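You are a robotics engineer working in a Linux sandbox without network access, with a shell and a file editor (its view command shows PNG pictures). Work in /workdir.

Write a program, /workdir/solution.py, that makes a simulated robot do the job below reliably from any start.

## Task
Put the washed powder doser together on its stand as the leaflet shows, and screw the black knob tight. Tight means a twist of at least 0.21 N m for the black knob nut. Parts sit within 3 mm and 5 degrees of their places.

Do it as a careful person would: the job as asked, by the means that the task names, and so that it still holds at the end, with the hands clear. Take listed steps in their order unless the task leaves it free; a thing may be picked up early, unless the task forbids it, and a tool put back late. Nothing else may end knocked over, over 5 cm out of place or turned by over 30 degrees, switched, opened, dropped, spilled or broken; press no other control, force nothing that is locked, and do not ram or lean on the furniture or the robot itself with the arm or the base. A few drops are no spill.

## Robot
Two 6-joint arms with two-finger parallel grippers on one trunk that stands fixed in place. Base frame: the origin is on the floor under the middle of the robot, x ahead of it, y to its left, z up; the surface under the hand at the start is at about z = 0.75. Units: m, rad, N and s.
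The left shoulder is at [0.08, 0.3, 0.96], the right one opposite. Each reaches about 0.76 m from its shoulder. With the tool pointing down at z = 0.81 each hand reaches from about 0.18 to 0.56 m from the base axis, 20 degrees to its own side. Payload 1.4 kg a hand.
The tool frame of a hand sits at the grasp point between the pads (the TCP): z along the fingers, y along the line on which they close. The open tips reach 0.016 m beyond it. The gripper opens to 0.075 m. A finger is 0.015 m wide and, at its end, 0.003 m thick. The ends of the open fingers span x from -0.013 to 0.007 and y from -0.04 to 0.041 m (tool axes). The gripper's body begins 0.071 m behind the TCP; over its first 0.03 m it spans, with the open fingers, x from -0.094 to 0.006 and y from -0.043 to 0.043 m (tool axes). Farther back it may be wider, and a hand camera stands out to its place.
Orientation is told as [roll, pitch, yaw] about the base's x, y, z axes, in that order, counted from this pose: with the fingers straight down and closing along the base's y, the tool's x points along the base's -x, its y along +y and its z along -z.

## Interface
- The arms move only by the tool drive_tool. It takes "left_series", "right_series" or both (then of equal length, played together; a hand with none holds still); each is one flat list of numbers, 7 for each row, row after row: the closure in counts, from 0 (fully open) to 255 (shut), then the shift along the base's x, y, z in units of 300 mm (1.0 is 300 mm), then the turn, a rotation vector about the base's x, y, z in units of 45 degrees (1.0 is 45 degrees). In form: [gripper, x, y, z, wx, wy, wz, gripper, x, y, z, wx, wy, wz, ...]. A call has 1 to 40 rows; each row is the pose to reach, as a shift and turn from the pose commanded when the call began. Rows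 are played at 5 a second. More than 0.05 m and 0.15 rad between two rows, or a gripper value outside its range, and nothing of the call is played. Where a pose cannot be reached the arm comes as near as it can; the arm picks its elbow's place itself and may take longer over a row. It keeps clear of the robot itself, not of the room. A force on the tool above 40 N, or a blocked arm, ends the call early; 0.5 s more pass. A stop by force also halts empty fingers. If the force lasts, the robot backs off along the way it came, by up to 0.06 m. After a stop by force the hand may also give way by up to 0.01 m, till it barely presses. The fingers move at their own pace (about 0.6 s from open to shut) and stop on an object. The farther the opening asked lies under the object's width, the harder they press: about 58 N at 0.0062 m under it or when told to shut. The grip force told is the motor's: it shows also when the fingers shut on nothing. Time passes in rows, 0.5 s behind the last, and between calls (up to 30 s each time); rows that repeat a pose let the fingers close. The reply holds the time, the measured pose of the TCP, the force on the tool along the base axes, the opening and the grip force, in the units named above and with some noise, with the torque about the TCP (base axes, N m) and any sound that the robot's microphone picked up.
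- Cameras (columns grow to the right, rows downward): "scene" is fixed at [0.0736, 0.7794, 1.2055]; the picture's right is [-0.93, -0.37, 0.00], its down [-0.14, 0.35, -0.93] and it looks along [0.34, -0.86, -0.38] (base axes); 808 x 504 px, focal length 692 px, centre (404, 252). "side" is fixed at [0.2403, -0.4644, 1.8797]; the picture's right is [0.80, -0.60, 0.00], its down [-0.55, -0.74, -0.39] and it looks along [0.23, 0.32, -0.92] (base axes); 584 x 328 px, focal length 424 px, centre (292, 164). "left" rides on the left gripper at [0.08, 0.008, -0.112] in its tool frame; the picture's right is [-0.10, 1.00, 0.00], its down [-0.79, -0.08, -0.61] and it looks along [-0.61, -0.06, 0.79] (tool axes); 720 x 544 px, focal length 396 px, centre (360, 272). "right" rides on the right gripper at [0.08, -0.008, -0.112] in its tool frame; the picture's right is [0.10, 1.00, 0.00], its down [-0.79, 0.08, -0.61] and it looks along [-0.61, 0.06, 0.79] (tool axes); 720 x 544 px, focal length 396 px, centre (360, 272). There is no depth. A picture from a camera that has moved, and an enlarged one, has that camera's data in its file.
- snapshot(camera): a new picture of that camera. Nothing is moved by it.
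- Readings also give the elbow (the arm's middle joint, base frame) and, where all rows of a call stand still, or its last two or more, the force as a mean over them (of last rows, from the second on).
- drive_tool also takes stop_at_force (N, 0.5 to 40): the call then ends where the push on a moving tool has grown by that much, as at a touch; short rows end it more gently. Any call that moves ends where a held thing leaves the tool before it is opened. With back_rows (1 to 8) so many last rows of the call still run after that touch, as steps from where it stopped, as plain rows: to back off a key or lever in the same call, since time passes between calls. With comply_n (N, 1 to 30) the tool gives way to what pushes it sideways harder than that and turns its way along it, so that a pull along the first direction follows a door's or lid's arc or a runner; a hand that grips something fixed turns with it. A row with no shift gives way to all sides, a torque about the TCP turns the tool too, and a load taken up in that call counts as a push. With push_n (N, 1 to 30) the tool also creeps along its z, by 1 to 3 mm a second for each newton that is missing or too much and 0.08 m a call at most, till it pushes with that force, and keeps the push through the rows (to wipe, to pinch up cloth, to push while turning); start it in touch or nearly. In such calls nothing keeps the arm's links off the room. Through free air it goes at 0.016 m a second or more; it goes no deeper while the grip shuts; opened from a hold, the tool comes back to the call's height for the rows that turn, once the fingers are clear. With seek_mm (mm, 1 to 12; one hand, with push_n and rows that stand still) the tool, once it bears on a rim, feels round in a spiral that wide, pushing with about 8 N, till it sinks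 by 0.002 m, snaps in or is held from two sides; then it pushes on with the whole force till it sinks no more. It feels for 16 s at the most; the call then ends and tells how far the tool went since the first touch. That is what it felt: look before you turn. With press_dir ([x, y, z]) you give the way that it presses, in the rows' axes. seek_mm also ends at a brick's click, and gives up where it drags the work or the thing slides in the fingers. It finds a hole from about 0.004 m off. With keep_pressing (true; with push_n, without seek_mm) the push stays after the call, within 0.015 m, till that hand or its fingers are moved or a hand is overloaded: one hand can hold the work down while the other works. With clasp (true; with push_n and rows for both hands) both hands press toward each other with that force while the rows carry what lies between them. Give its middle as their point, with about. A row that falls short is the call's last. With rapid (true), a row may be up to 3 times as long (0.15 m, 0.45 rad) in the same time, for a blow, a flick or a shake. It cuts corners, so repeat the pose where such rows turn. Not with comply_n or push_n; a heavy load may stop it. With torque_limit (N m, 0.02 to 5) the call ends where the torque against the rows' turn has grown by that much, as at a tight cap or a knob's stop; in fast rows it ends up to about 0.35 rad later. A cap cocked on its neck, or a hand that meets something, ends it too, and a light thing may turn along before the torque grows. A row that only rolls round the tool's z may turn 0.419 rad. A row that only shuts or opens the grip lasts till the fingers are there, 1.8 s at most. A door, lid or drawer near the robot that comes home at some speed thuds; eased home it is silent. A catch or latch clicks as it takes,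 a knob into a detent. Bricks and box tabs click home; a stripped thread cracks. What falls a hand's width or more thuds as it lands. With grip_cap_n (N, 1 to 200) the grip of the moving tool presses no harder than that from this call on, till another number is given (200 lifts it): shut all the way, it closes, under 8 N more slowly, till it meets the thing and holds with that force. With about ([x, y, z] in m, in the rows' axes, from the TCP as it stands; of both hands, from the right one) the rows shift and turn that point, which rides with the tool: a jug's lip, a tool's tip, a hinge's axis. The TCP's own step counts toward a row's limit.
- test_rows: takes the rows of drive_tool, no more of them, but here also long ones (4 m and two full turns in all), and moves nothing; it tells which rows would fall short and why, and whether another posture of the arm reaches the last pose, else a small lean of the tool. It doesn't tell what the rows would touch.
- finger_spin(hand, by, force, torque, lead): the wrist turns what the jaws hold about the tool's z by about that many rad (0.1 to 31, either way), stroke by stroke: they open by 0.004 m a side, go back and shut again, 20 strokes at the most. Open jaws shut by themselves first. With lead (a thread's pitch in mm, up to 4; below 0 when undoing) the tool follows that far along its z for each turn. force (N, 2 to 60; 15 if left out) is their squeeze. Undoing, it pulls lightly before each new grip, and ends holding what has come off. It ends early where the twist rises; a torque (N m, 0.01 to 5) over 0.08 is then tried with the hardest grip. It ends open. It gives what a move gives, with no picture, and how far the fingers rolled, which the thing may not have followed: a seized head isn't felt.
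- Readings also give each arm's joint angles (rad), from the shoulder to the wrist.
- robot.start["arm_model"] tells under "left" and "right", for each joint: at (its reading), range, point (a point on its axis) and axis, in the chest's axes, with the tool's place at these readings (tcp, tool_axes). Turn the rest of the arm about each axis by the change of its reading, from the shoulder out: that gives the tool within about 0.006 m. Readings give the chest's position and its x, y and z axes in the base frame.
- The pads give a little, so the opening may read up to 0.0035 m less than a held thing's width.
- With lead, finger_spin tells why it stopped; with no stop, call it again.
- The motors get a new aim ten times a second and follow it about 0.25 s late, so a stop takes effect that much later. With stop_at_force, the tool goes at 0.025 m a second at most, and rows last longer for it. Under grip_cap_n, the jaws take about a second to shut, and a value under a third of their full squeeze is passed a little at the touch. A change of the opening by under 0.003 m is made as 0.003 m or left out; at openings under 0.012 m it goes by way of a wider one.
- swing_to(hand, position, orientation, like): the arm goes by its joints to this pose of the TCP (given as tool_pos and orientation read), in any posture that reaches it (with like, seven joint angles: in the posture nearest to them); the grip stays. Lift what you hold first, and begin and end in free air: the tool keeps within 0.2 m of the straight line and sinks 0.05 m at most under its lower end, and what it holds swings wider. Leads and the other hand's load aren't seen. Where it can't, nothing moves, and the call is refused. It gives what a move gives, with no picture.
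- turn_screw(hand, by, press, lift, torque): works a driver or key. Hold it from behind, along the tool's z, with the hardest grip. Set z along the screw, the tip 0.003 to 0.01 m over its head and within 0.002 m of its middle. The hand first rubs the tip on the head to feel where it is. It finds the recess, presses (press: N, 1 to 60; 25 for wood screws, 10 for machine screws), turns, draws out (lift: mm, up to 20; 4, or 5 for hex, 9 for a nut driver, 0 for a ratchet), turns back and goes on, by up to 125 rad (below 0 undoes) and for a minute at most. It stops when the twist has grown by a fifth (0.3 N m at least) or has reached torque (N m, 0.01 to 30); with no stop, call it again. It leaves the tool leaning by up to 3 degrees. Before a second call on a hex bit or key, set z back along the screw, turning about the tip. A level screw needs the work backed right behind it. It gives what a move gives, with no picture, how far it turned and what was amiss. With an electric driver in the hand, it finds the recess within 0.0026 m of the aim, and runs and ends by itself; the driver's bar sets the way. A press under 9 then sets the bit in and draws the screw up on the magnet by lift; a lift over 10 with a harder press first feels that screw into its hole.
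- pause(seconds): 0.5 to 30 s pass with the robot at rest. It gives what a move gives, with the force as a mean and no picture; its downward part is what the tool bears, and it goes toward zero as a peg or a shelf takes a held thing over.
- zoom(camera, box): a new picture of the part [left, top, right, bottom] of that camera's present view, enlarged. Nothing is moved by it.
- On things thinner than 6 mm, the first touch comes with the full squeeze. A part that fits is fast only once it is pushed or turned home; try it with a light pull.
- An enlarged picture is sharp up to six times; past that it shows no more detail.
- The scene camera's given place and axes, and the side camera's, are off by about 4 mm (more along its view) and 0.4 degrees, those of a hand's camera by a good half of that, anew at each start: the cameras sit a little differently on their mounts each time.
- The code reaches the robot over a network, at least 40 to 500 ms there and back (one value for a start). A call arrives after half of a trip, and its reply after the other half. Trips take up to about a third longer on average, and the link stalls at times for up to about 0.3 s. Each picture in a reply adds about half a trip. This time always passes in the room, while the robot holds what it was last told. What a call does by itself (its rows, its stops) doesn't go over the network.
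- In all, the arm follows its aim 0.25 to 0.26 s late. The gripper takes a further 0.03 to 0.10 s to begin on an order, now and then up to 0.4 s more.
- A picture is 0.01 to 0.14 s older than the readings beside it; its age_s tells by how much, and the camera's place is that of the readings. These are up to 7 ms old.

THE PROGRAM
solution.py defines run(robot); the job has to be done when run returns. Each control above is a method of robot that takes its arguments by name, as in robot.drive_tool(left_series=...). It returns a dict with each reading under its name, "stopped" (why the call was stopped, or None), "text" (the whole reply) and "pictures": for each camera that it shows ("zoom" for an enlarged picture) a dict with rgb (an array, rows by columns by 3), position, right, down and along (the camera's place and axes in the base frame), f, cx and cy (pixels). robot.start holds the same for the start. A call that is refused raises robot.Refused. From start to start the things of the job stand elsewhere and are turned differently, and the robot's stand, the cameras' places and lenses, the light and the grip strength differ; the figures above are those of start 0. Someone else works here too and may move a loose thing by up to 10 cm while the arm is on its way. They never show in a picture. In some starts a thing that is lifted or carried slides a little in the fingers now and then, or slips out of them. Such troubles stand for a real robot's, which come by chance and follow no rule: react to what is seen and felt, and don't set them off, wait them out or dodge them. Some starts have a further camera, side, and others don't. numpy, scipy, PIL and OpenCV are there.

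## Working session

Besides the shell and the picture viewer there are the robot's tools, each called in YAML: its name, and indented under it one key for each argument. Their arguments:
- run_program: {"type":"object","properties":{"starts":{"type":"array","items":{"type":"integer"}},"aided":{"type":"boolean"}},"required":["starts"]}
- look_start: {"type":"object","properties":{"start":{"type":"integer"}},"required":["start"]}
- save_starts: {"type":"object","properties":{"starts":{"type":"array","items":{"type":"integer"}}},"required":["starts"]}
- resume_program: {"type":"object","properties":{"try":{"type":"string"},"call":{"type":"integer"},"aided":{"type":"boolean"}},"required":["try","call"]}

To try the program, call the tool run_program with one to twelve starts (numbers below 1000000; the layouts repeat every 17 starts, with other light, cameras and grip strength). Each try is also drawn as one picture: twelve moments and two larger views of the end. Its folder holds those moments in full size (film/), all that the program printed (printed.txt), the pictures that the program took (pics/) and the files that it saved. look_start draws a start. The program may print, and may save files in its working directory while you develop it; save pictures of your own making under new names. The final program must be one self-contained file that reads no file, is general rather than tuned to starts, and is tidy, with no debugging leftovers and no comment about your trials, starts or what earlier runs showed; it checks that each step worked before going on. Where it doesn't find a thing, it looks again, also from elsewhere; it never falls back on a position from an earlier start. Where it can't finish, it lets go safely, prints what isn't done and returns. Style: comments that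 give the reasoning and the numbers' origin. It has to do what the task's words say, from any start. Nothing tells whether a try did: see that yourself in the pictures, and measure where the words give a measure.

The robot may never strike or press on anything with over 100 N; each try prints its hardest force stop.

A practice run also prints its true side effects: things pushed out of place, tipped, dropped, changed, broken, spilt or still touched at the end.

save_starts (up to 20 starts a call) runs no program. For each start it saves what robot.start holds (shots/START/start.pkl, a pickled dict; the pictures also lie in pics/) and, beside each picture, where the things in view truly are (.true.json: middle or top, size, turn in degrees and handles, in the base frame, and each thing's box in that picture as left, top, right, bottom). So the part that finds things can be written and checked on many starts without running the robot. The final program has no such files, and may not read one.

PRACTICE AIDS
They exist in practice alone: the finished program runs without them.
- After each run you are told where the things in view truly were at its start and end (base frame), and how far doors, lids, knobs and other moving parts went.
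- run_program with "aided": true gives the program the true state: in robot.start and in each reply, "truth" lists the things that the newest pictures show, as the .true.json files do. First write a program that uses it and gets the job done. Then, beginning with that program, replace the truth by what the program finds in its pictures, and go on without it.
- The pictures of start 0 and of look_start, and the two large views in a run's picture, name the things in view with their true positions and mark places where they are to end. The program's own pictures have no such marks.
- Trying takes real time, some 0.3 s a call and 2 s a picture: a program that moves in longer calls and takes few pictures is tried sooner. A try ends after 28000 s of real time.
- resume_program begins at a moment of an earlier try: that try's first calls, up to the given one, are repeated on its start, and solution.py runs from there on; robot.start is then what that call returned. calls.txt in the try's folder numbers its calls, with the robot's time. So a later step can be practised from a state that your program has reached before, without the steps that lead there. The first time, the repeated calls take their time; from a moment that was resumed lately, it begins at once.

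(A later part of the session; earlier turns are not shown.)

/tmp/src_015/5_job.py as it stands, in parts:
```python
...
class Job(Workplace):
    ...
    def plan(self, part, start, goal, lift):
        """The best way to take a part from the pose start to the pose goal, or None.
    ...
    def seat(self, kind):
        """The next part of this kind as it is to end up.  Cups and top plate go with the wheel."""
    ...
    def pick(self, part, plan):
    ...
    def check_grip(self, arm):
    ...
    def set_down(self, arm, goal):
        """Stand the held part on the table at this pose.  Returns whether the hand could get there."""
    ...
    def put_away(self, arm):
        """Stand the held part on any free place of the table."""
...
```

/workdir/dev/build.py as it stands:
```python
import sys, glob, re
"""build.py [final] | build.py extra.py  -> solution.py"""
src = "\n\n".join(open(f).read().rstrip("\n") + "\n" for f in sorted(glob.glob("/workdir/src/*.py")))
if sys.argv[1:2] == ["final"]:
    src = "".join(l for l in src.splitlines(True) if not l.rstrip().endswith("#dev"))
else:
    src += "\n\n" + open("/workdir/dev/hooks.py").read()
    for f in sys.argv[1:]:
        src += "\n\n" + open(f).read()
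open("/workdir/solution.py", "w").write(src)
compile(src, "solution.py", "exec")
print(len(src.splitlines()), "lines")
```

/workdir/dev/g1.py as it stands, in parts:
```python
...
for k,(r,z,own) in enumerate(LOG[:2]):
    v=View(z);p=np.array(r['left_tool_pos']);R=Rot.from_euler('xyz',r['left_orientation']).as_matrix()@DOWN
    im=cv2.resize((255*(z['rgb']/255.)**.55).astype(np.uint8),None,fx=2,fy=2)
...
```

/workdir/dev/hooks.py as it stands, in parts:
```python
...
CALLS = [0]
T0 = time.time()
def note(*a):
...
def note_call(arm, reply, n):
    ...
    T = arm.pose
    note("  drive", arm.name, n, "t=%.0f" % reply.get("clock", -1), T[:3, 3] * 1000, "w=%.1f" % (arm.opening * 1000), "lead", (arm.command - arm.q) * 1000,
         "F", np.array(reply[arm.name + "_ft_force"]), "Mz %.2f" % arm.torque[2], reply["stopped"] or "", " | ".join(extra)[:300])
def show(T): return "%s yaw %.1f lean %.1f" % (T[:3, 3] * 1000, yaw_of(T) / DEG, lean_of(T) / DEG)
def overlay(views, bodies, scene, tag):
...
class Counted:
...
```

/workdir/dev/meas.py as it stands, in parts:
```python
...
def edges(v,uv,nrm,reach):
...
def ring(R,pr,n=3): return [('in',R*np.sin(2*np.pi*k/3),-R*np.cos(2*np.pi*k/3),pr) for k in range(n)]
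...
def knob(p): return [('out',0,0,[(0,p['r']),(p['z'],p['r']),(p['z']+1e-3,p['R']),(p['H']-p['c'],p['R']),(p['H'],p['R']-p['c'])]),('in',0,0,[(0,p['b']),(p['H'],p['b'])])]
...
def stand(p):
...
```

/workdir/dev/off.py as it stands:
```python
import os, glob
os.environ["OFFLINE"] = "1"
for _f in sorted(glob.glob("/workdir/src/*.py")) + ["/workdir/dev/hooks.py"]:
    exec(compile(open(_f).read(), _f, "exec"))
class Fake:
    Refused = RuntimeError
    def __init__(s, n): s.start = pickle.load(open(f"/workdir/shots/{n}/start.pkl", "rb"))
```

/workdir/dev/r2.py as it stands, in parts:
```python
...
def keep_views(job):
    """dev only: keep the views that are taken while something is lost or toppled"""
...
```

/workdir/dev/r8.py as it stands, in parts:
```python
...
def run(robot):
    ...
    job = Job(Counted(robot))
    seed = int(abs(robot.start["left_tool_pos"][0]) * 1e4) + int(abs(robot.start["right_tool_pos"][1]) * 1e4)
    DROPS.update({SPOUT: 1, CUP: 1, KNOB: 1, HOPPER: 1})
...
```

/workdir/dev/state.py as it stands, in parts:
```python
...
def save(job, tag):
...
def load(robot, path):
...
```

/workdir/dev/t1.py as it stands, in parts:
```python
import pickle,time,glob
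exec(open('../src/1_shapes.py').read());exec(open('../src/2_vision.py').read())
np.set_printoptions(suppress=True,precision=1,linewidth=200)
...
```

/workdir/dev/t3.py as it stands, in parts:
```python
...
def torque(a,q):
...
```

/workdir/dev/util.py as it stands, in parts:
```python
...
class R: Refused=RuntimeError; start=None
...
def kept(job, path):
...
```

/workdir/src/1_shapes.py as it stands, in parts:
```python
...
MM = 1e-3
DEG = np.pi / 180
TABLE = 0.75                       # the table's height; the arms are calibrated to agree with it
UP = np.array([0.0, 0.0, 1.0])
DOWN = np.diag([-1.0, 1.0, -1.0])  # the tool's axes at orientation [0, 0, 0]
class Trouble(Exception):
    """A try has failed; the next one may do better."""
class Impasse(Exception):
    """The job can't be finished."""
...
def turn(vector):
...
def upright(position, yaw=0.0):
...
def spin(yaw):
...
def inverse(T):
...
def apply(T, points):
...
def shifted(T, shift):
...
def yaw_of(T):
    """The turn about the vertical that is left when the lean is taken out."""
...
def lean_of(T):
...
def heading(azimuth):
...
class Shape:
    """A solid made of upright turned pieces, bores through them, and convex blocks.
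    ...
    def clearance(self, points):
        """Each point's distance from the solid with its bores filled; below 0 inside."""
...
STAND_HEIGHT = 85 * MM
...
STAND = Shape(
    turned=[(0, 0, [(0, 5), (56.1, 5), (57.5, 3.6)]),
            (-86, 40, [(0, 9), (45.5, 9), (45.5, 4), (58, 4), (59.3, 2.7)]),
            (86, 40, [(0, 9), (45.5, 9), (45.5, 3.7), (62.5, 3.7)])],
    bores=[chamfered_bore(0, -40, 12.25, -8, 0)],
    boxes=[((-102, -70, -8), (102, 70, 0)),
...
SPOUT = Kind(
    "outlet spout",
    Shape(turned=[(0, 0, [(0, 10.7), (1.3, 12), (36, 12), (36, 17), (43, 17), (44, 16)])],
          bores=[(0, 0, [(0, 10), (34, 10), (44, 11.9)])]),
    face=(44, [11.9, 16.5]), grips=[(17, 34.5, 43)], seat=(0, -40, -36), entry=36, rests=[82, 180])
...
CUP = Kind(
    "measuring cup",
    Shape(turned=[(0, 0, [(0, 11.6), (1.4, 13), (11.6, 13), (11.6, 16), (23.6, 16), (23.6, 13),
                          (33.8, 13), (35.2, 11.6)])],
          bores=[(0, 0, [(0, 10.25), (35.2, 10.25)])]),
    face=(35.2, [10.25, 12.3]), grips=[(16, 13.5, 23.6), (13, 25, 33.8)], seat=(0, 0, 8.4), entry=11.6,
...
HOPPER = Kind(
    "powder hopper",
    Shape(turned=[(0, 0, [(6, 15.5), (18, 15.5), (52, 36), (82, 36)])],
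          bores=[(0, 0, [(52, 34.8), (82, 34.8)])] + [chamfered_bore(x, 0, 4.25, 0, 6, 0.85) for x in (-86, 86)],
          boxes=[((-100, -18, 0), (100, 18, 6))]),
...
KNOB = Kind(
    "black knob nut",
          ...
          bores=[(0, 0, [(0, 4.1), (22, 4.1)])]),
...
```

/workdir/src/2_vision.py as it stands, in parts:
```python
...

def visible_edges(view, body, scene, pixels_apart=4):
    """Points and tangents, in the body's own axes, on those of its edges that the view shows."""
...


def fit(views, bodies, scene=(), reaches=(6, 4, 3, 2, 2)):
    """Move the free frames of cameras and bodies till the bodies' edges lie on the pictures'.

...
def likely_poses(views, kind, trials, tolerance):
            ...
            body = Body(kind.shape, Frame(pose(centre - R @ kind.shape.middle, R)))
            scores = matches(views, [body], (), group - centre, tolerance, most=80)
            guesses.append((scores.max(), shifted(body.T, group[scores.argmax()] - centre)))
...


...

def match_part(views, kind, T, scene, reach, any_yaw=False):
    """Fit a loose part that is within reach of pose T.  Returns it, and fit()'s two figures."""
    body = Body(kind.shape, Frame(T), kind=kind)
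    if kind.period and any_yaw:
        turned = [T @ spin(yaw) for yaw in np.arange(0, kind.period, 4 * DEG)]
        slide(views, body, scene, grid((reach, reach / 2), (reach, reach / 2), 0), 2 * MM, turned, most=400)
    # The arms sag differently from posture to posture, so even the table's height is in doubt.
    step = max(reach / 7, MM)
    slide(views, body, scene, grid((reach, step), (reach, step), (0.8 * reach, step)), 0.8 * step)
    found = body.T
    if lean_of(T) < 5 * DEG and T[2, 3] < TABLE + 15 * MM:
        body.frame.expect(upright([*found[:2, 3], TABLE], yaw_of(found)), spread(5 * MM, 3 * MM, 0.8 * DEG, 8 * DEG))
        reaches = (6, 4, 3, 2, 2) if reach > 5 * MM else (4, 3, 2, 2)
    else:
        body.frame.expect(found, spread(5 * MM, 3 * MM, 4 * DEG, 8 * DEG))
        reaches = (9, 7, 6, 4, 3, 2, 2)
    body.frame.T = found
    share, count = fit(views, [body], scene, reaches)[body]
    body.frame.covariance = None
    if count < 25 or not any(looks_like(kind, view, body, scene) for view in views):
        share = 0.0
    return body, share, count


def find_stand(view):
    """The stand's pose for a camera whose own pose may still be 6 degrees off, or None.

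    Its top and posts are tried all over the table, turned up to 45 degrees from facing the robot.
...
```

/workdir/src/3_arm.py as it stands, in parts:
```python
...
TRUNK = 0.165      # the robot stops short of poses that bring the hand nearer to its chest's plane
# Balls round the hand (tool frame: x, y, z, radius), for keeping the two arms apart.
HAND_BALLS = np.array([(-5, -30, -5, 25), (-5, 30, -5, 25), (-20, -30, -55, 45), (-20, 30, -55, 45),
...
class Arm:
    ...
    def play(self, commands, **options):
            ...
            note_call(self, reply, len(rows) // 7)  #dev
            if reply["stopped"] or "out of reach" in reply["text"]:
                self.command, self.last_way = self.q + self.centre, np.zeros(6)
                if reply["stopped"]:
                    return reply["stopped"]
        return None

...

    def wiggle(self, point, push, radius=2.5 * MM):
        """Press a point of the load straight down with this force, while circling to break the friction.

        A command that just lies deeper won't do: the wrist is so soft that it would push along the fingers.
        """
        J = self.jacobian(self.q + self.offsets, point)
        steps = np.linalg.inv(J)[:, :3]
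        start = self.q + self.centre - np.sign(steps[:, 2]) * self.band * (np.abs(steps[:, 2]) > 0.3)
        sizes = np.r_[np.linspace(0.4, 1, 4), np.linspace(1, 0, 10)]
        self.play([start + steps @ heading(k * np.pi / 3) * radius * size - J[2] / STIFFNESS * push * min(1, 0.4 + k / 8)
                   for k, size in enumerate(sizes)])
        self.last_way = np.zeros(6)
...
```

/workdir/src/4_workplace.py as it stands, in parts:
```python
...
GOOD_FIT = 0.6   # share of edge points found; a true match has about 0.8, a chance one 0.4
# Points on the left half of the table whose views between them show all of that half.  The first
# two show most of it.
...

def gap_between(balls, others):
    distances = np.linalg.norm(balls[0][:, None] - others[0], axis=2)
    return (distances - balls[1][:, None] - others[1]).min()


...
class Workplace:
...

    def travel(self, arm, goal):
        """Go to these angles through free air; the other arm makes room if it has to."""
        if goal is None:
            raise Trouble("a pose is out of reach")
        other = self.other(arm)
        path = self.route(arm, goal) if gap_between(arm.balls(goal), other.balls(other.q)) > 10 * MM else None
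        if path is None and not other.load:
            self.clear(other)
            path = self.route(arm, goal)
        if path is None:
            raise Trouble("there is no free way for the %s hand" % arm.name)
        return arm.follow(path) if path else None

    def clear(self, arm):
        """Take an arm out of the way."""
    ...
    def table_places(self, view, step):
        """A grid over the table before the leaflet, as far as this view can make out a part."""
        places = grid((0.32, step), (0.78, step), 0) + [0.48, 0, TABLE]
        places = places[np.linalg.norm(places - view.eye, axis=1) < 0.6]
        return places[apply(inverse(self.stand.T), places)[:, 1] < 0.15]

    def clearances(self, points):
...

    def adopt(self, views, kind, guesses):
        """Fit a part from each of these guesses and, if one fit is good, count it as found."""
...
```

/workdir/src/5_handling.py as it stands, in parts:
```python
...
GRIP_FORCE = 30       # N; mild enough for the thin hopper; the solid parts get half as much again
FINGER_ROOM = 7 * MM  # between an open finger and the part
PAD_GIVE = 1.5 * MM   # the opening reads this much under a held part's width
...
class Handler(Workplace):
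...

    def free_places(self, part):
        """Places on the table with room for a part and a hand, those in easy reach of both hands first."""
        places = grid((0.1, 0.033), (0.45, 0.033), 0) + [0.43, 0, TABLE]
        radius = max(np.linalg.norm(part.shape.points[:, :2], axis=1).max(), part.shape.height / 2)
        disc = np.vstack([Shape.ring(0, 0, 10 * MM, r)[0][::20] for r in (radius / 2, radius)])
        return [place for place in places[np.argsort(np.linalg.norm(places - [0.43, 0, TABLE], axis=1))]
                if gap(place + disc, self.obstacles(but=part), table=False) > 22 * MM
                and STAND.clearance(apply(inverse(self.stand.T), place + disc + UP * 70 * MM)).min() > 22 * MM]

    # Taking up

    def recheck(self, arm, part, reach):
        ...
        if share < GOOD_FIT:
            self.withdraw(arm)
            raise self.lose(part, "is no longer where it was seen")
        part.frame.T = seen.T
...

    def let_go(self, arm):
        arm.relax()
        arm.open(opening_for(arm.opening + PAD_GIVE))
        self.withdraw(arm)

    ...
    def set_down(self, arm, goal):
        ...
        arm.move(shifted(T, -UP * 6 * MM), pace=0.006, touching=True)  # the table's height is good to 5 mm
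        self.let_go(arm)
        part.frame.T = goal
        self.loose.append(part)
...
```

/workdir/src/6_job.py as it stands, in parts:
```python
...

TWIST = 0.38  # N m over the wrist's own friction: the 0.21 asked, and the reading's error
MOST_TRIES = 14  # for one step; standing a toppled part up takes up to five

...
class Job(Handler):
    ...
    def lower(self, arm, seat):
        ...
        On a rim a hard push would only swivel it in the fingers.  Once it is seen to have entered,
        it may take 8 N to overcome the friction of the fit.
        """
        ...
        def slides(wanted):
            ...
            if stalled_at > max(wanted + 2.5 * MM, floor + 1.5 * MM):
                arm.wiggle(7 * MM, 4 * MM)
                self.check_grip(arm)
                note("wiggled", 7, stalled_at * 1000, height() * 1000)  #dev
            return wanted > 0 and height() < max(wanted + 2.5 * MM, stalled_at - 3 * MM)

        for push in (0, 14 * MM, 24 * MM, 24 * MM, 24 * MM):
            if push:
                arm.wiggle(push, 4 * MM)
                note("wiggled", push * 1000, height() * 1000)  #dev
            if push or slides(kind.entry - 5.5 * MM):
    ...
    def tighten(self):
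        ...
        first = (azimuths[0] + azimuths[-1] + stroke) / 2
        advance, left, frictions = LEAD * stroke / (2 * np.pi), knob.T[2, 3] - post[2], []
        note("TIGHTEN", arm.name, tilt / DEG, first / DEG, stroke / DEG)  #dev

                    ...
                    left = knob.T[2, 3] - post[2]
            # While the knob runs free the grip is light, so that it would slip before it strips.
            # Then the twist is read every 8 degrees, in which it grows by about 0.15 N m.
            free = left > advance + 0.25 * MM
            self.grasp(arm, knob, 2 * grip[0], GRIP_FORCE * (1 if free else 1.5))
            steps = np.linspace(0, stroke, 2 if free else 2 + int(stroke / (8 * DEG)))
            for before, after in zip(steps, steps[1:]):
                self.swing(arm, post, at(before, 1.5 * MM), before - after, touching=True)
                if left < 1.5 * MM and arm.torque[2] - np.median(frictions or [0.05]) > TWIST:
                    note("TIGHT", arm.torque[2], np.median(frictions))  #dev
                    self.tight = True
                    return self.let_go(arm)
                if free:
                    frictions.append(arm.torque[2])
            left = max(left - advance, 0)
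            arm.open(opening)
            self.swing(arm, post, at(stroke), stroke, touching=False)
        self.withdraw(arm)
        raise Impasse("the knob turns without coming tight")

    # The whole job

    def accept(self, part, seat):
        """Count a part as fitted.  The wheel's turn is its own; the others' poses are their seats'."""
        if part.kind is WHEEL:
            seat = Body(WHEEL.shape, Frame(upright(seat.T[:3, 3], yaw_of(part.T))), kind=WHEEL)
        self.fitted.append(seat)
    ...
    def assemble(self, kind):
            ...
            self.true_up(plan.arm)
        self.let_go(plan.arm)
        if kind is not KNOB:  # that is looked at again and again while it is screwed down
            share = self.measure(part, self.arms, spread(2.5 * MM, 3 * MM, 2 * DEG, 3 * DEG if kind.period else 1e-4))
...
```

```bash
cd /workdir/dev && cat > t18.py <<'EOF'
exec(open('off.py').read()); exec(open('state.py').read()); exec(open('util.py').read())
P=[]
for f in sorted(glob.glob('../runs/01[5-9]*/state_0.pkl')):
    job=load(R(),f); p=np.array([apply(inverse(job.stand.T),b.T[:3,3]) for b in job.loose]); P.append(p)
    print(f[8:20],show(job.stand.T),p.min(0)[:2]*1000,p.max(0)[:2]*1000)
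EOF
python3 t18.py | cut -c1-140
```

```text
015_start13/ [581.0  76.8 835.0] yaw -74.8 lean 0.0 [-320.0 -198.1] [386.3   7.1]
015_start14/ [573.0  23.7 835.0] yaw -79.4 lean 0.0 [-312.2 -194.3] [402.4  11.6]
015_start15/ [554.6 -84.3 835.0] yaw -91.5 lean 0.0 [-331.3 -190.2] [388.2   7.9]
015_start19/ [ 535.7 -197.2  835.0] yaw -102.6 lean 0.0 [-312.8 -189.3] [374.0  10.7]
015_start6/s [ 574.1 -160.0  835.0] yaw -97.5 lean 0.0 [-323.9 -205.6] [386.2  10.6]
015_start9/s [573.3   5.6 835.0] yaw -81.1 lean 0.0 [-321.9 -190.7] [357.6  10.8]
016_start10/ [ 537.4 -206.6  835.0] yaw -101.7 lean 0.0 [-322.5 -185.9] [414.4   7.8]
016_start11/ [ 560.1 -220.6  835.0] yaw -103.8 lean 0.0 [-323.9 -192.6] [385.2  11.1]
016_start12/ [565.0  56.1 835.0] yaw -77.6 lean 0.0 [-323.4 -186.3] [416.8  11.0]
016_start13/ [581.1  76.7 835.0] yaw -74.8 lean 0.0 [-324.1 -198.2] [386.4   6.1]
016_start16/ [ 588.3 -121.8  835.0] yaw -93.5 lean 0.0 [-316.0 -186.6] [395.6  12.0]
016_start8/s [579.4 -97.3 835.0] yaw -89.8 lean 0.0 [-318.0 -197.2] [399.9   7.6]
018_start1/s [607.6  49.9 835.0] yaw -75.8 lean 0.0 [-314.1 -191.5] [415.9   8.2]
018_start3/s [586.8 -99.9 835.0] yaw -92.2 lean 0.0 [-335.6 -204.9] [391.6  10.0]
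018_start6/s [ 573.9 -160.5  835.0] yaw -97.6 lean 0.0 [-324.0 -206.1] [385.9  10.6]
018_start9/s [572.7   6.0 835.0] yaw -81.1 lean 0.0 [-321.5 -190.8] [357.9  10.9]
019_start10/ [ 537.6 -206.7  835.0] yaw -101.7 lean 0.0 [-322.4 -185.9] [414.4   7.5]
019_start12/ [564.8  56.4 835.0] yaw -77.6 lean 0.0 [-323.9 -186.2] [416.8  10.7]
019_start14/ [573.1  24.0 835.0] yaw -79.4 lean 0.0 [-312.9 -194.5] [404.3  11.4]
019_start19/ [ 535.7 -197.3  835.0] yaw -102.6 lean 0.0 [-312.9 -189.2] [374.0  10.8]
019_start21/ [591.8  58.5 835.0] yaw -75.9 lean 0.0 [-326.7 -179.5] [370.6   9.8]
019_start8/s [579.6 -96.8 835.0] yaw -89.7 lean 0.0 [-317.9 -197.4] [400.4   7.5]
```

View /workdir/start0/pics/000_side.png

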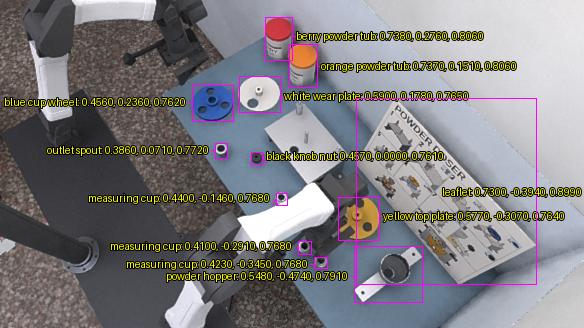

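```bash
cd /workdir && python3 - <<'EOF'
def edit(p, *pairs):
    s=open(p).read()
    for a,b in pairs:
        assert s.count(a)==1,(p,a,s.count(a))
        s=s.replace(a,b)
    open(p,'w').write(s)
open('dev/ed.py','w').write('''def edit(p, *pairs):
    p='/workdir/src/'+p; s=open(p).read()
    for a,b in pairs:
        assert s.count(a)==1,(p,a,s.count(a))
        s=s.replace(a,b)
    open(p,'w').write(s)
def swap(p, a, b, new):
    p='/workdir/src/'+p; s=open(p).read()
    i=s.index(a); j=s.index(b,i+1) if b else len(s)
    open(p,'w').write(s[:i]+new+s[j:])
''')
exec(open('dev/ed.py').read())
edit('3_arm.py',
('''            if reply["stopped"] or "out of reach" in reply["text"]:
                self.command, self.last_way = self.q + self.centre, np.zeros(6)
                if reply["stopped"]:
                    return reply["stopped"]
''','''            if reply["stopped"]:  # from then on the robot aims at where it is
                self.command, self.last_way = self.q, np.zeros(6)
                return reply["stopped"]
            if SHORT in reply["text"] and np.abs(self.command - self.q - self.centre).max() > 0.1:
                self.command = self.q + np.clip(self.command - self.q, self.centre - self.band, self.centre + self.band)
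                return SHORT
'''),
('''# Balls round the hand''','''SHORT = "out of reach"  # the robot's words for rows that fall short
# Balls round the hand'''))
swap('4_workplace.py','    def travel(self','    def clear(self','''    def travel(self, arm, goal):
        """Go to these angles through free air; the other arm makes room if it has to."""
        if goal is None:
            raise Trouble("a pose is out of reach")
        other = self.other(arm)
        for make_room in (False, True):
            if make_room and not other.load:
                self.clear(other)
            path = self.route(arm, goal) if gap_between(arm.balls(goal), other.balls(other.q)) > 10 * MM else None
            if path is not None and (not path or arm.follow(path) != SHORT):
                return
        raise Trouble("there is no free way for the %s hand" % arm.name)

''')
edit('4_workplace.py',
('''def gap_between(balls, others):
''','''def gap_between(balls, others):
    """The gap between the arms, less the margin at which the robot would stop them by itself."""
'''),
("    return (distances - balls[1][:, None] - others[1]).min()\n","    return (distances - balls[1][:, None] - others[1]).min() - 15 * MM\n"))
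swap('5_handling.py','    def free_places(self','    # Taking up','''    def free_places(self, part):
        """Places beside and before the stand with room for a part and a hand, the handiest first."""
        places = apply(self.stand.T, grid((0.36, 0.033), (0.1, 0.033), 0) + [0.03, -0.1, -STAND_HEIGHT])
        radius = max(np.linalg.norm(part.shape.points[:, :2], axis=1).max(), part.shape.height / 2)
        disc = np.vstack([Shape.ring(0, 0, 10 * MM, r)[0][::20] for r in (radius / 2, radius)])
        return [place for place in places[np.argsort(np.linalg.norm(places - [0.43, 0, TABLE], axis=1))]
                if gap(place + disc, self.obstacles(but=part), table=False) > 22 * MM
                and STAND.clearance(apply(inverse(self.stand.T), place + disc + UP * 70 * MM)).min() > 22 * MM]

''')
edit('6_job.py',
('''it may take 8 N to overcome''','''it may take 6 N to overcome'''),
("                arm.wiggle(7 * MM, 4 * MM)\n","                arm.wiggle(2.5)\n"),
('note("wiggled", 7,','note("wiggled", 2.5,'),
("for push in (0, 14 * MM, 24 * MM, 24 * MM, 24 * MM):","for push in (0, 4, 6, 6):"),
("arm.wiggle(push, 4 * MM)","arm.wiggle(push)"),
('note("wiggled", push * 1000,','note("wiggled", push,'))
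edit('3_arm.py',
('''    def wiggle(self, point, push, radius=2.5 * MM):
        """Press a point of the load straight down with this force, while circling to break the friction.
''','''    def wiggle(self, push):
        """Press the load straight down with this force, while circling to break the friction.
'''),
("        J = self.jacobian(self.q + self.offsets, point)\n        steps","        J = self.jacobian(self.q + self.offsets, (self.pose @ self.grasp)[:3, 3])\n        steps"),
("        sizes = np.r_[np.linspace(0.4, 1, 4), np.linspace(1, 0, 10)]\n","        radii = np.r_[np.linspace(1, 2.5, 4), np.linspace(2.5, 0, 10)] * MM\n"),
('''heading(k * np.pi / 3) * radius * size - J[2] / STIFFNESS * push * min(1, 0.4 + k / 8)
                   for k, size in enumerate(sizes)])''','''heading(k * np.pi / 3) * radius - J[2] / STIFFNESS * push * min(1, 0.4 + k / 8)
                   for k, radius in enumerate(radii)])'''))
EOF
grep -h "out of reach" runs/0*/log.txt | sed -E 's/.*lead (\[[^]]*\]).*can: /\1 /' | cut -c1-170 | awk 'NR%4==0' | head -20; for d in runs/019_start1[029] runs/019_start21 runs/016_start1[136]; do grep "drive\|TIGHT " $d/log.txt | grep -B7 "TIGHT " | sed -E 's/.*w=([0-9.]+).*Mz ([-0-9.]+).*/\2/' | tr '\n' ' '; echo; done
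```

```text
[ 11.0  19.5  17.5 -30.6  16.6  13.0] row 3 (row 3: the arm would meet the robot's body; short by 0.01 m and 0.017 rad)
[  3.0  -1.5  -7.2 -14.4   7.8  12.3] row 3 (row 3: the arm would meet the robot's body; short by 0.012 m and 0.017 rad)
[-15.6 -10.9 -44.3  -6.2 -14.8 -15.1] row 3 (row 3: the arm would meet the robot's body; short by 0.005 m and 0.017 rad)
[-39.1  -2.9 -77.5 -10.6 -43.0 -37.6] row 3 (row 3: the arm would meet the robot's body; short by 0.015 m and 0.035 rad)
[ -61.9   -7.7 -147.7   -0.7  -80.4  -81.0] row 3 (row 3: the arm would meet the robot's body; short by 0.015 m and 0.035 rad)
[-105.0  -37.3 -217.2   26.1 -135.4 -151.3] row 1 (row 1: the arm would meet the robot's body; short by 0.027 m and 0.07 rad)
[ -28.6  -48.7 -146.4   10.3 -145.7  -77.1] row 3 (row 3: the arm would meet the robot's body; short by 0.02 m and 0.052 rad)
[  -4.6 -162.7  -96.0  -90.9 -152.0  -87.7] row 3 (row 3: the arm would meet the robot's body; short by 0.004 m and 0.0 rad)
[-157.0  106.6 -833.2  706.6 -346.9 -498.5] row 4 (row 4: the arm would meet the robot's body; short by 0.011 m and 0.07 rad)
[ 217.9  547.8 -814.0  386.0  -22.7    7.9] row 1 (row 1: the arm would meet the other arm; short by 0.043 m and 0.07 rad)
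[ 220.5  652.7 -938.4  414.7  -14.9   14.1] row 1 (row 1: the arm would meet the other arm; short by 0.044 m and 0.052 rad)
0.01 0.02 0.07 0.13 0.16 0.33 0.50 [417 1648s] TIGHT 0.50 0.05 
0.02 -0.01 -0.07 0.19 0.21 0.28 0.44 [528 2079s] TIGHT 0.44 0.05 
0.04 0.13 0.19 0.24 0.26 0.38 0.48 [419 1655s] TIGHT 0.48 0.06 
-0.02 0.04 0.23 0.13 0.39 0.43 0.48 [647 2302s] TIGHT 0.48 0.07 
0.08 0.03 0.08 0.14 0.32 0.39 0.55 [395 1098s] TIGHT 0.55 0.05 
0.03 -0.04 -0.11 0.08 0.25 0.12 0.47 [514 1368s] TIGHT 0.47 0.06 
0.09 0.17 0.15 0.30 0.11 0.40 0.61 [424 1170s] TIGHT 0.61 0.05 
```

```bash
cd /workdir && python3 - <<'EOF'
exec(open('dev/ed.py').read())
edit('3_arm.py',('''            if SHORT in reply["text"] and np.abs(self.command - self.q - self.centre).max() > 0.1:
''','''            if SHORT in reply["text"]:  # here it keeps the last aim that it dared to go for
'''))
swap('6_job.py','            # While the knob runs free','        self.withdraw(arm)\n        raise Impasse("the knob turns','''            # While the knob runs free the grip is light, so that it would slip before it strips.
            # Then the twist is read every few degrees; it grows by 0.015 to 0.03 N m a degree.
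            free = left > advance + 0.25 * MM
            self.grasp(arm, knob, 2 * grip[0], GRIP_FORCE if free else HARDEST_GRIP)
            width, turned = arm.opening, 0.0
            while turned < stroke - DEG:
                step = min(stroke - turned, stroke if free else (8 if max(twists) < 0.15 else 5) * DEG)
                self.swing(arm, post, at(turned, 1.5 * MM), -step, touching=True)
                turned += step
                if arm.opening < width - 2.5 * MM:
                    self.let_go(arm, opening)
                    raise Trouble("the fingers slide off the knob")
                if left < 1.5 * MM:
                    twists.append(arm.torque[2] - np.median(frictions))
                # Weak fingers ride over the knob's ribs before one reading leaves no doubt; then several do.
                if max(twists) > TIGHT + 3.5 * TWIST_ERROR or np.sum(np.array(twists) > TIGHT + TWIST_ERROR) > 4:
                    note("TIGHT", np.array(twists) * 100, np.median(frictions))  #dev
                    self.tight = True
                    return self.let_go(arm, opening)
            if free:
                frictions.append(arm.torque[2])
            left = max(left - advance, 0)
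            arm.open(opening)
            self.swing(arm, post, at(stroke), stroke, touching=False)
''')
edit('6_job.py',
("        advance, left, frictions = LEAD * stroke / (2 * np.pi), knob.T[2, 3] - post[2], []\n",
 "        advance, left = LEAD * stroke / (2 * np.pi), knob.T[2, 3] - post[2]\n        frictions, twists = [0.05], [0.0]  # the joints' own friction reads as about 0.05 N m\n"),
("TWIST = 0.38  # N m over the wrist's own friction: the 0.21 asked, and the reading's error\n",
 "TIGHT = 0.21  # N m, as the task asks\nTWIST_ERROR = 0.04  # the scatter of the torque's reading while the knob runs free\n"),
("        self.let_go(plan.arm)\n","        self.let_go(plan.arm, opening_for(plan.arm.width + PAD_GIVE))\n"))
edit('5_handling.py',
('''    def let_go(self, arm):
        arm.relax()
        arm.open(opening_for(arm.opening + PAD_GIVE))
''','''    def let_go(self, arm, opening):
        arm.relax()
        arm.open(opening)
'''),
("        self.let_go(arm)\n","        self.let_go(arm, opening_for(arm.width + PAD_GIVE))\n"),
("FINGER_ROOM =","HARDEST_GRIP = 200    # N; this lifts the robot's cap on the grip\nFINGER_ROOM ="))
EOF
sed -i 's/"w=%.1f" % (arm.opening \* 1000),/"w=%.1f" % (arm.opening * 1000), "g=%.0f" % reply[arm.name + "_grip_force"],/' dev/hooks.py; python3 dev/build.py dev/state.py dev/r2.py; grep -n "INJECTED\|FOUND\|TROUBLE\|IMPASSE" runs/018_start1/log.txt | cut -c1-140 | head -20
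```

```text
2146 lines
74:[41 109s] INJECTED DROP outlet spout [494.7  60.1 833.0] yaw -18.5 lean 0.6
78:[44 112s] TROUBLE the outlet spout slipped out of the fingers
131:[71 180s] FOUND outlet spout [428.9 111.1 763.0] yaw -57.2 lean 81.3 [410.7  99.3 766.3] 0.83
180:[103 250s] INJECTED DROP measuring cup [493.1 -41.5 881.8] yaw 0.4 lean 1.8
184:[106 253s] TROUBLE the measuring cup slipped out of the fingers
```

```bash
cd /workdir && cp -r src dev/src_021 && python3 - <<'EOF'
exec(open('dev/ed.py').read())
swap('2_vision.py','def visible_edges(','def fit(','''def visible_edges(view, body, scene):
    """Points and tangents, in the body's own axes and 4 pixels apart, on the edges that the view shows.

    Without a scene, all that face the camera are given, hidden or out of the picture as they may be.
    """
    T = body.T
    points, tangents = body.shape.edges(apply(inverse(T), view.eye), 4 / view.scale(body.middle))
    if scene is None:
        keep = unhidden(apply(T, points), view.eye, [body])
    else:
        keep, others = view.shows(view.project(apply(T, points))), [other for other in scene if other is not body]
        keep[keep] = unhidden(apply(T, points[keep]), view.eye, [body, *others, *view.hands])
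    return points[keep], tangents[keep]


''')
edit('2_vision.py',
("scores = matches(views, [body], (), group - centre, tolerance, most=80)","scores = matches(views, [body], None, group - centre, tolerance, most=80)"),
('''def visible_edges(''','''def bare_table(view, bodies):
    """A copy of a view without the edges on and round these bodies and the hands."""
    pixels = np.dstack(np.meshgrid(*(np.arange(2, size, 4) for size in view.size)))
    rays = np.dstack([pixels - view.centre, np.full(pixels.shape[:2], view.f)]) @ view.frame.T[:3, :3].T
    points = view.eye + rays * (TABLE - view.eye[2]) / np.minimum(rays[..., 2:], -1)
    bare = unhidden(points.reshape(-1, 3), view.eye, [*bodies, *view.hands]).reshape(pixels.shape[:2])
    bare = cv2.resize(cv2.erode(np.uint8(bare), np.ones((3, 3))), view.rgb.shape[1::-1])
    view = copy.copy(view)
    view.crests, view.maps = view.crests * bare[..., None], {}
    return view


def visible_edges('''))
swap('2_vision.py','def match_part(','def find_stand(','''def match_part(views, kind, T, scene, reach, any_yaw=False):
    """Fit a loose part that is within reach of pose T.  Returns it, and fit()'s two figures."""
    body = Body(kind.shape, Frame(T), kind=kind)
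    if kind.period and any_yaw:
        turned = [T @ spin(yaw) for yaw in np.arange(0, kind.period, 4 * DEG)]
        slide(views, body, scene, grid((reach, reach / 2), (reach, reach / 2), 0), 2 * MM, turned, most=400)
    # The arms sag differently from posture to posture, so even the table's height is in doubt.
    step = max(reach / 7, MM)
    slide(views, body, scene, grid((reach, step), (reach, step), (0.8 * reach, step)), 0.8 * step)
    found, fits = body.T, []
    if lean_of(T) < 5 * DEG and T[2, 3] < TABLE + 15 * MM:
        body.frame.expect(upright([*found[:2, 3], TABLE], yaw_of(found)), spread(5 * MM, 3 * MM, 0.8 * DEG, 8 * DEG))
        schedules = [(6, 4, 3, 2, 2) if reach > 5 * MM else (4, 3, 2, 2)]
    else:  # its turn is less certain, but a wide reach may catch reflections
        body.frame.expect(found, spread(5 * MM, 3 * MM, 4 * DEG, 8 * DEG))
        schedules = [(9, 7, 6, 4, 3, 2, 2), (4, 3, 3, 2, 2, 2)]
    for reaches in schedules:
        body.frame.T = found
        fits.append((*fit(views, [body], scene, reaches)[body], body.T))
    share, count, body.frame.T = max(fits, key=lambda result: result[0])
    body.frame.covariance = None
    if count < 25 or not any(looks_like(kind, view, body, scene) for view in views):
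        share = 0.0
    return body, share, count


''')
swap('4_workplace.py','    def adopt(self',None,'''    def best_fit(self, views, kind, guesses):
        """Fit a part from each of these guesses.  Returns the best fit's likeness, and that fit.

        The likeness counts only edges of the right direction, and hidden edges count against it.
        """
        def refined(T):
            body, share, _ = match_part(views, kind, T, self.scene(), 3 * MM, any_yaw=True)
            return matches(views, [body], None, np.zeros((1, 3)), 0.5 * MM, most=400)[0] * (share > 0), body

        fits = [refined(T) for _, T in guesses]
        fits += [refined(body.T) for _, body in sorted(fits, key=lambda result: -result[0])[:2]]
        best = max(fits, key=lambda result: result[0], default=(0, None))
        if fits: note("best_fit", kind.name, best[0], best[1].middle * 1000, show(best[1].T), fit(views, [best[1]], self.scene(), (2,))[best[1]], np.array([f[0] for f in fits]) * 100)  #dev
        if fits: overlay(views, [best[1]], self.scene(), "adopt")  #dev
        return best

    def search_table(self, kind, view):
        """Fits of a part that may have toppled; an enlarged picture tells its poses apart."""
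        step = kind.shape.extent / 10
        places = self.table_places(view, step)
        places = places[view.shows(view.project(places))]
        places = places[self.clearances(places + UP * 10 * MM) > 10 * MM]
        trials = lying_trials(kind, places, 12 * DEG)
        guesses = likely_poses([bare_table(view, self.obstacles())], kind, trials, step / 2)
        middles = np.array([apply(T, kind.shape.middle) for _, T in guesses])
        for k in peaks(middles, np.array([score for score, _ in guesses]), kind.shape.extent, 2, 0.22):
            note("candidate", middles[k] * 1000, guesses[k][0])  #dev
            close = self.look(view.arm, middles[k], 0.16 + 3 * kind.shape.extent)
            places = grid((4 * step, step / 2), (4 * step, step / 2), 0) + [*middles[k][:2], TABLE]
            trials = lying_trials(kind, places, 5 * DEG)
            yield self.best_fit([close], kind, likely_poses([close], kind, trials, step / 3)[:8])

    def search_stand(self, lost):
        """Fits, by both cameras, of a part that may have dropped at its seat or anywhere on the stand."""
        kind, middle, views = lost.kind, apply(self.stand.T, [0, 0, 0.025]), []
        for arm in self.arms:
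            if self.face(arm, middle, arm.bearing(middle), 40, 0.33):
                views.append(self.look(arm, middle, 0.32))
                register(views[-1], self.built(), self.scene())
        over_seat = grid((9 * MM, 3 * MM), (9 * MM, 3 * MM), (kind.entry / 2 + 6 * MM, 3 * MM)) + UP * kind.entry / 2
        over_seat = np.vstack([seat.middle + over_seat for seat in self.seats(kind)])
        over_stand = apply(self.stand.T, grid((0.11, 4 * MM), (0.08, 4 * MM), (0.044, 4 * MM)) + UP * 0.054)
        clear = self.clearances(over_stand)
        over_stand = over_stand[(clear < 0.7 * kind.shape.extent) & ((clear > 7 * MM) | (kind.girth > 0.05))]
        for places in (over_seat, over_stand):
            trials = leaning_trials(kind, places, yaw_of(lost.T))
            yield self.best_fit(views, kind, likely_poses(views, kind, trials, 2 * MM)[:10])

    def search(self, kind):
        """Look over the table, from where a part was lost outward, till no part is missing.

        Only a part of this kind has to be found; the others are wanted so as to keep clear of them.
        A middling fit of a toppled part is taken only once it has been seen alike from two places.
        """
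        lost, stand = self.lost, self.stand.T[:3, 3]
        spots = [np.array([x, side * y, TABLE]) for x, y in SPOTS[2:] + SPOTS[:2] for side in (-1, 1)]
        if lost:
            spots = sorted([*spots, np.r_[lost.middle[:2], TABLE], stand], key=lambda spot: np.linalg.norm(
                (spot - lost.middle)[:2]) - (0.11 if spot is stand and lost.middle[2] > stand[2] - 0.02 else 0))
        views, earlier = [], []
        for spot in spots:
            arm, fits = self.arms[int(spot[1] < 0)], []
            if not self.missing():
                break
            if spot is stand:
                fits = self.search_stand(lost)
            elif self.face(arm, spot, arm.bearing(spot) / 2):
                views.append(self.look(arm))
                if lost and len(kind.rests):
                    fits = self.search_table(kind, views[-1])
            for likeness, body in fits if kind in self.missing() else []:
                if likeness > SURE_LIKENESS:
                    note("FOUND", kind.name, show(body.T), body.middle * 1000, likeness)  #dev
                    self.loose.append(body)
                    break
            if spot is not stand:
                self.take_stock(views[-2:])
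        self.lost = None
        if not any(part.kind is kind for part in self.loose):
            raise Impasse("the %s was not found" % kind.name)
''')
edit('4_workplace.py',("# Points on the left half","SURE_LIKENESS = 0.55\n# Points on the left half"))
EOF
cat > dev/r10.py <<'EOF'
import random
def run(robot):
    """dev only: tip parts out of the fingers over the table or the stand, look for them, stand them up again"""
    global TRUTH
    TRUTH = True
    job = Job(Counted(robot)); keep_views(job)
    rng = random.Random(int(abs(robot.start["left_tool_pos"][0]) * 1e4) + int(abs(robot.start["right_tool_pos"][1]) * 1e4))
    seats = job.seats
    job.seats = lambda kind: seats(SPOUT if kind is CUP else kind)
    try:
        job.survey(); job.search(ORDER[0]); save(job, "0")
        for kind in (KNOB, CUP, SPOUT, HOPPER, CUP, KNOB):
            goal = job.stand.T @ pose(kind.seat + [0, -0.04 * (kind is CUP), 0])
            try:
                part = rng.choice([p for p in job.loose if p.kind is kind])
                plan = next(job.plans(part, part.T, [goal])); arm = plan.arm
                job.pick(part, plan)
                for k in range(200):
                    on = kind is not HOPPER and rng.random() < .35
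                    place = apply(job.stand.T, [rng.uniform(-.06, .06), rng.uniform(-.04, .0), 0]) if on else rng.choice(job.free_places(part)[:60])
                    T = pose(place + UP * (.03 if kind is not HOPPER else .06), turn(heading(rng.uniform(0, 6.28)) * rng.uniform(25, 50) * DEG) @ plan.goal[:3, :3]) @ inverse(arm.grasp)
                    q = arm.angles(T)
                    if q is not None and job.room(arm, q, .06) > 6 * MM and not arm.meets_trunk(q): break
                job.travel(arm, q)
                arm.closure = 255 * max(0, 1 - (arm.opening + .008) / .075); arm.play([arm.command] * 3)
                q = arm.q; arm.move(shifted(arm.pose, [-.01, 0, .04])); arm.closure = 255.; arm.play([arm.command] * 4)
                note("INJECTED DROP", kind.name, on, place * 1000)
                job.check_grip(arm)
            except (Trouble, StopIteration, IndexError) as t: note("TROUBLE", t)
            for k in range(6):
                try:
                    if any(a.load for a in job.arms): job.put_away(next(a for a in job.arms if a.load))
                    if job.lost: job.search(kind)
                    part = [p for p in job.loose if p.kind is kind][-1]
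                    if lean_of(part.T) < 10 * DEG and part.T[2, 3] < .78: break
                    save(job, "det%d" % CALLS[0])
                    plan = job.detour(part, Body(kind.shape, Frame(goal)))
                    job.pick(part, plan); job.set_down(plan.arm, plan.goal); note("SET DOWN", show(plan.goal))
                except Trouble as t: note("TROUBLE", t)
                except (Impasse, IndexError) as t: note("IMPASSE", t); break
            job.arms[0].robot.snapshot(camera="scene")
            if time.time() - T0 > 1900: break
    except Exception:
        note(traceback.format_exc()); print(traceback.format_exc()[-300:])
EOF
python3 dev/build.py dev/state.py dev/r2.py dev/r10.py; cd dev; cat > t19.py <<'EOF'
exec(open('off.py').read()); exec(open('state.py').read()); exec(open('util.py').read())
d='../runs/019_start12/'
job=load(R(),d+'state_lost190.pkl'); fs=sorted(glob.glob(d+'view_19*')); print(fs)
v=kept(job,fs[0]); job.look=lambda *a: kept(job,fs[1])
t=time.time(); b=bare_table(v,job.obstacles()); print(time.time()-t)
cv2.imwrite('/tmp/a.jpg',np.hstack([v.rgb[...,::-1],np.repeat(np.clip(np.linalg.norm(b.crests,axis=2,keepdims=True)*255,0,255),3,2).astype(np.uint8)])[::-1,::-1])
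for f in job.search_table(CUP,v): print(f[0],time.time()-t)
EOF
python3 t19.py; rm -f ov_*.jpg
```

```text
2225 lines
['../runs/019_start12/view_193.pkl', '../runs/019_start12/view_194.pkl']
0.08280730247497559
[190 2s] candidate [ 408.3 -131.9  767.6] 0.76
[190 2s] best_fit measuring cup 0.86 [ 409.7 -131.9  767.3] [ 409.8 -131.9  749.7] yaw 0.0 lean 0.2 (np.float64(0.9299364370753194), np.float64(273.68042146076425)) [86.2 35.2 33.2 31.3 33.0 31.2 34.6 32.2 86.2 35.2]
0.8621992988218449 2.300373077392578
[190 2s] candidate [ 376.8 -352.6  765.8] 0.34
[190 3s] best_fit measuring cup 0.00 [ 362.3 -367.1  767.6] [ 362.3 -367.1  750.0] yaw 0.0 lean 0.0 (np.float64(0.0), np.float64(0.0)) [0.0 0.0 0.0 0.0 0.0 0.0 0.0 0.0 0.0 0.0]
0.0 2.5137314796447754
```

View /tmp/a.jpg

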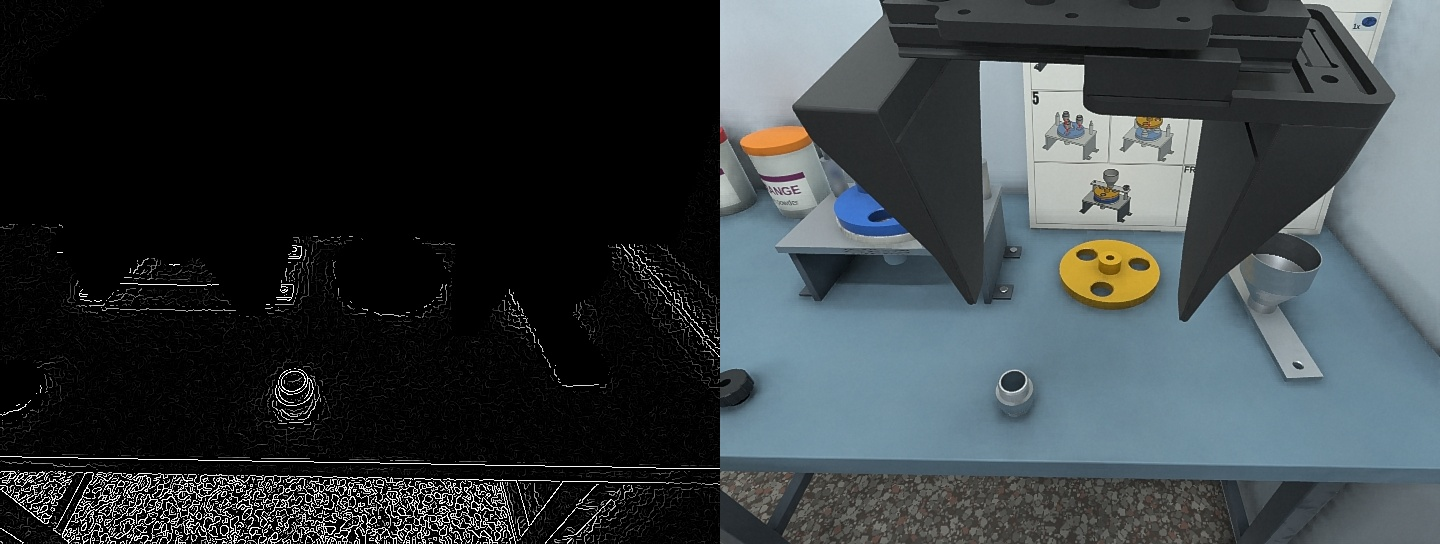

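```bash
cd /workdir && python3 - <<'EOF'
exec(open('dev/ed.py').read())
edit('4_workplace.py',("        return places[apply(inverse(self.stand.T), places)[:, 1] < 0.15]\n",
"        behind = apply(inverse(self.stand.T), places)[:, 1]\n        return places[(behind > -0.32) & (behind < 0.15)]\n"),
("A grid over the table before the leaflet, as far as","A grid over the table from its edge to the leaflet, as far as"))
EOF
python3 dev/build.py dev/state.py dev/r2.py dev/r10.py
```

```text
2226 lines
```

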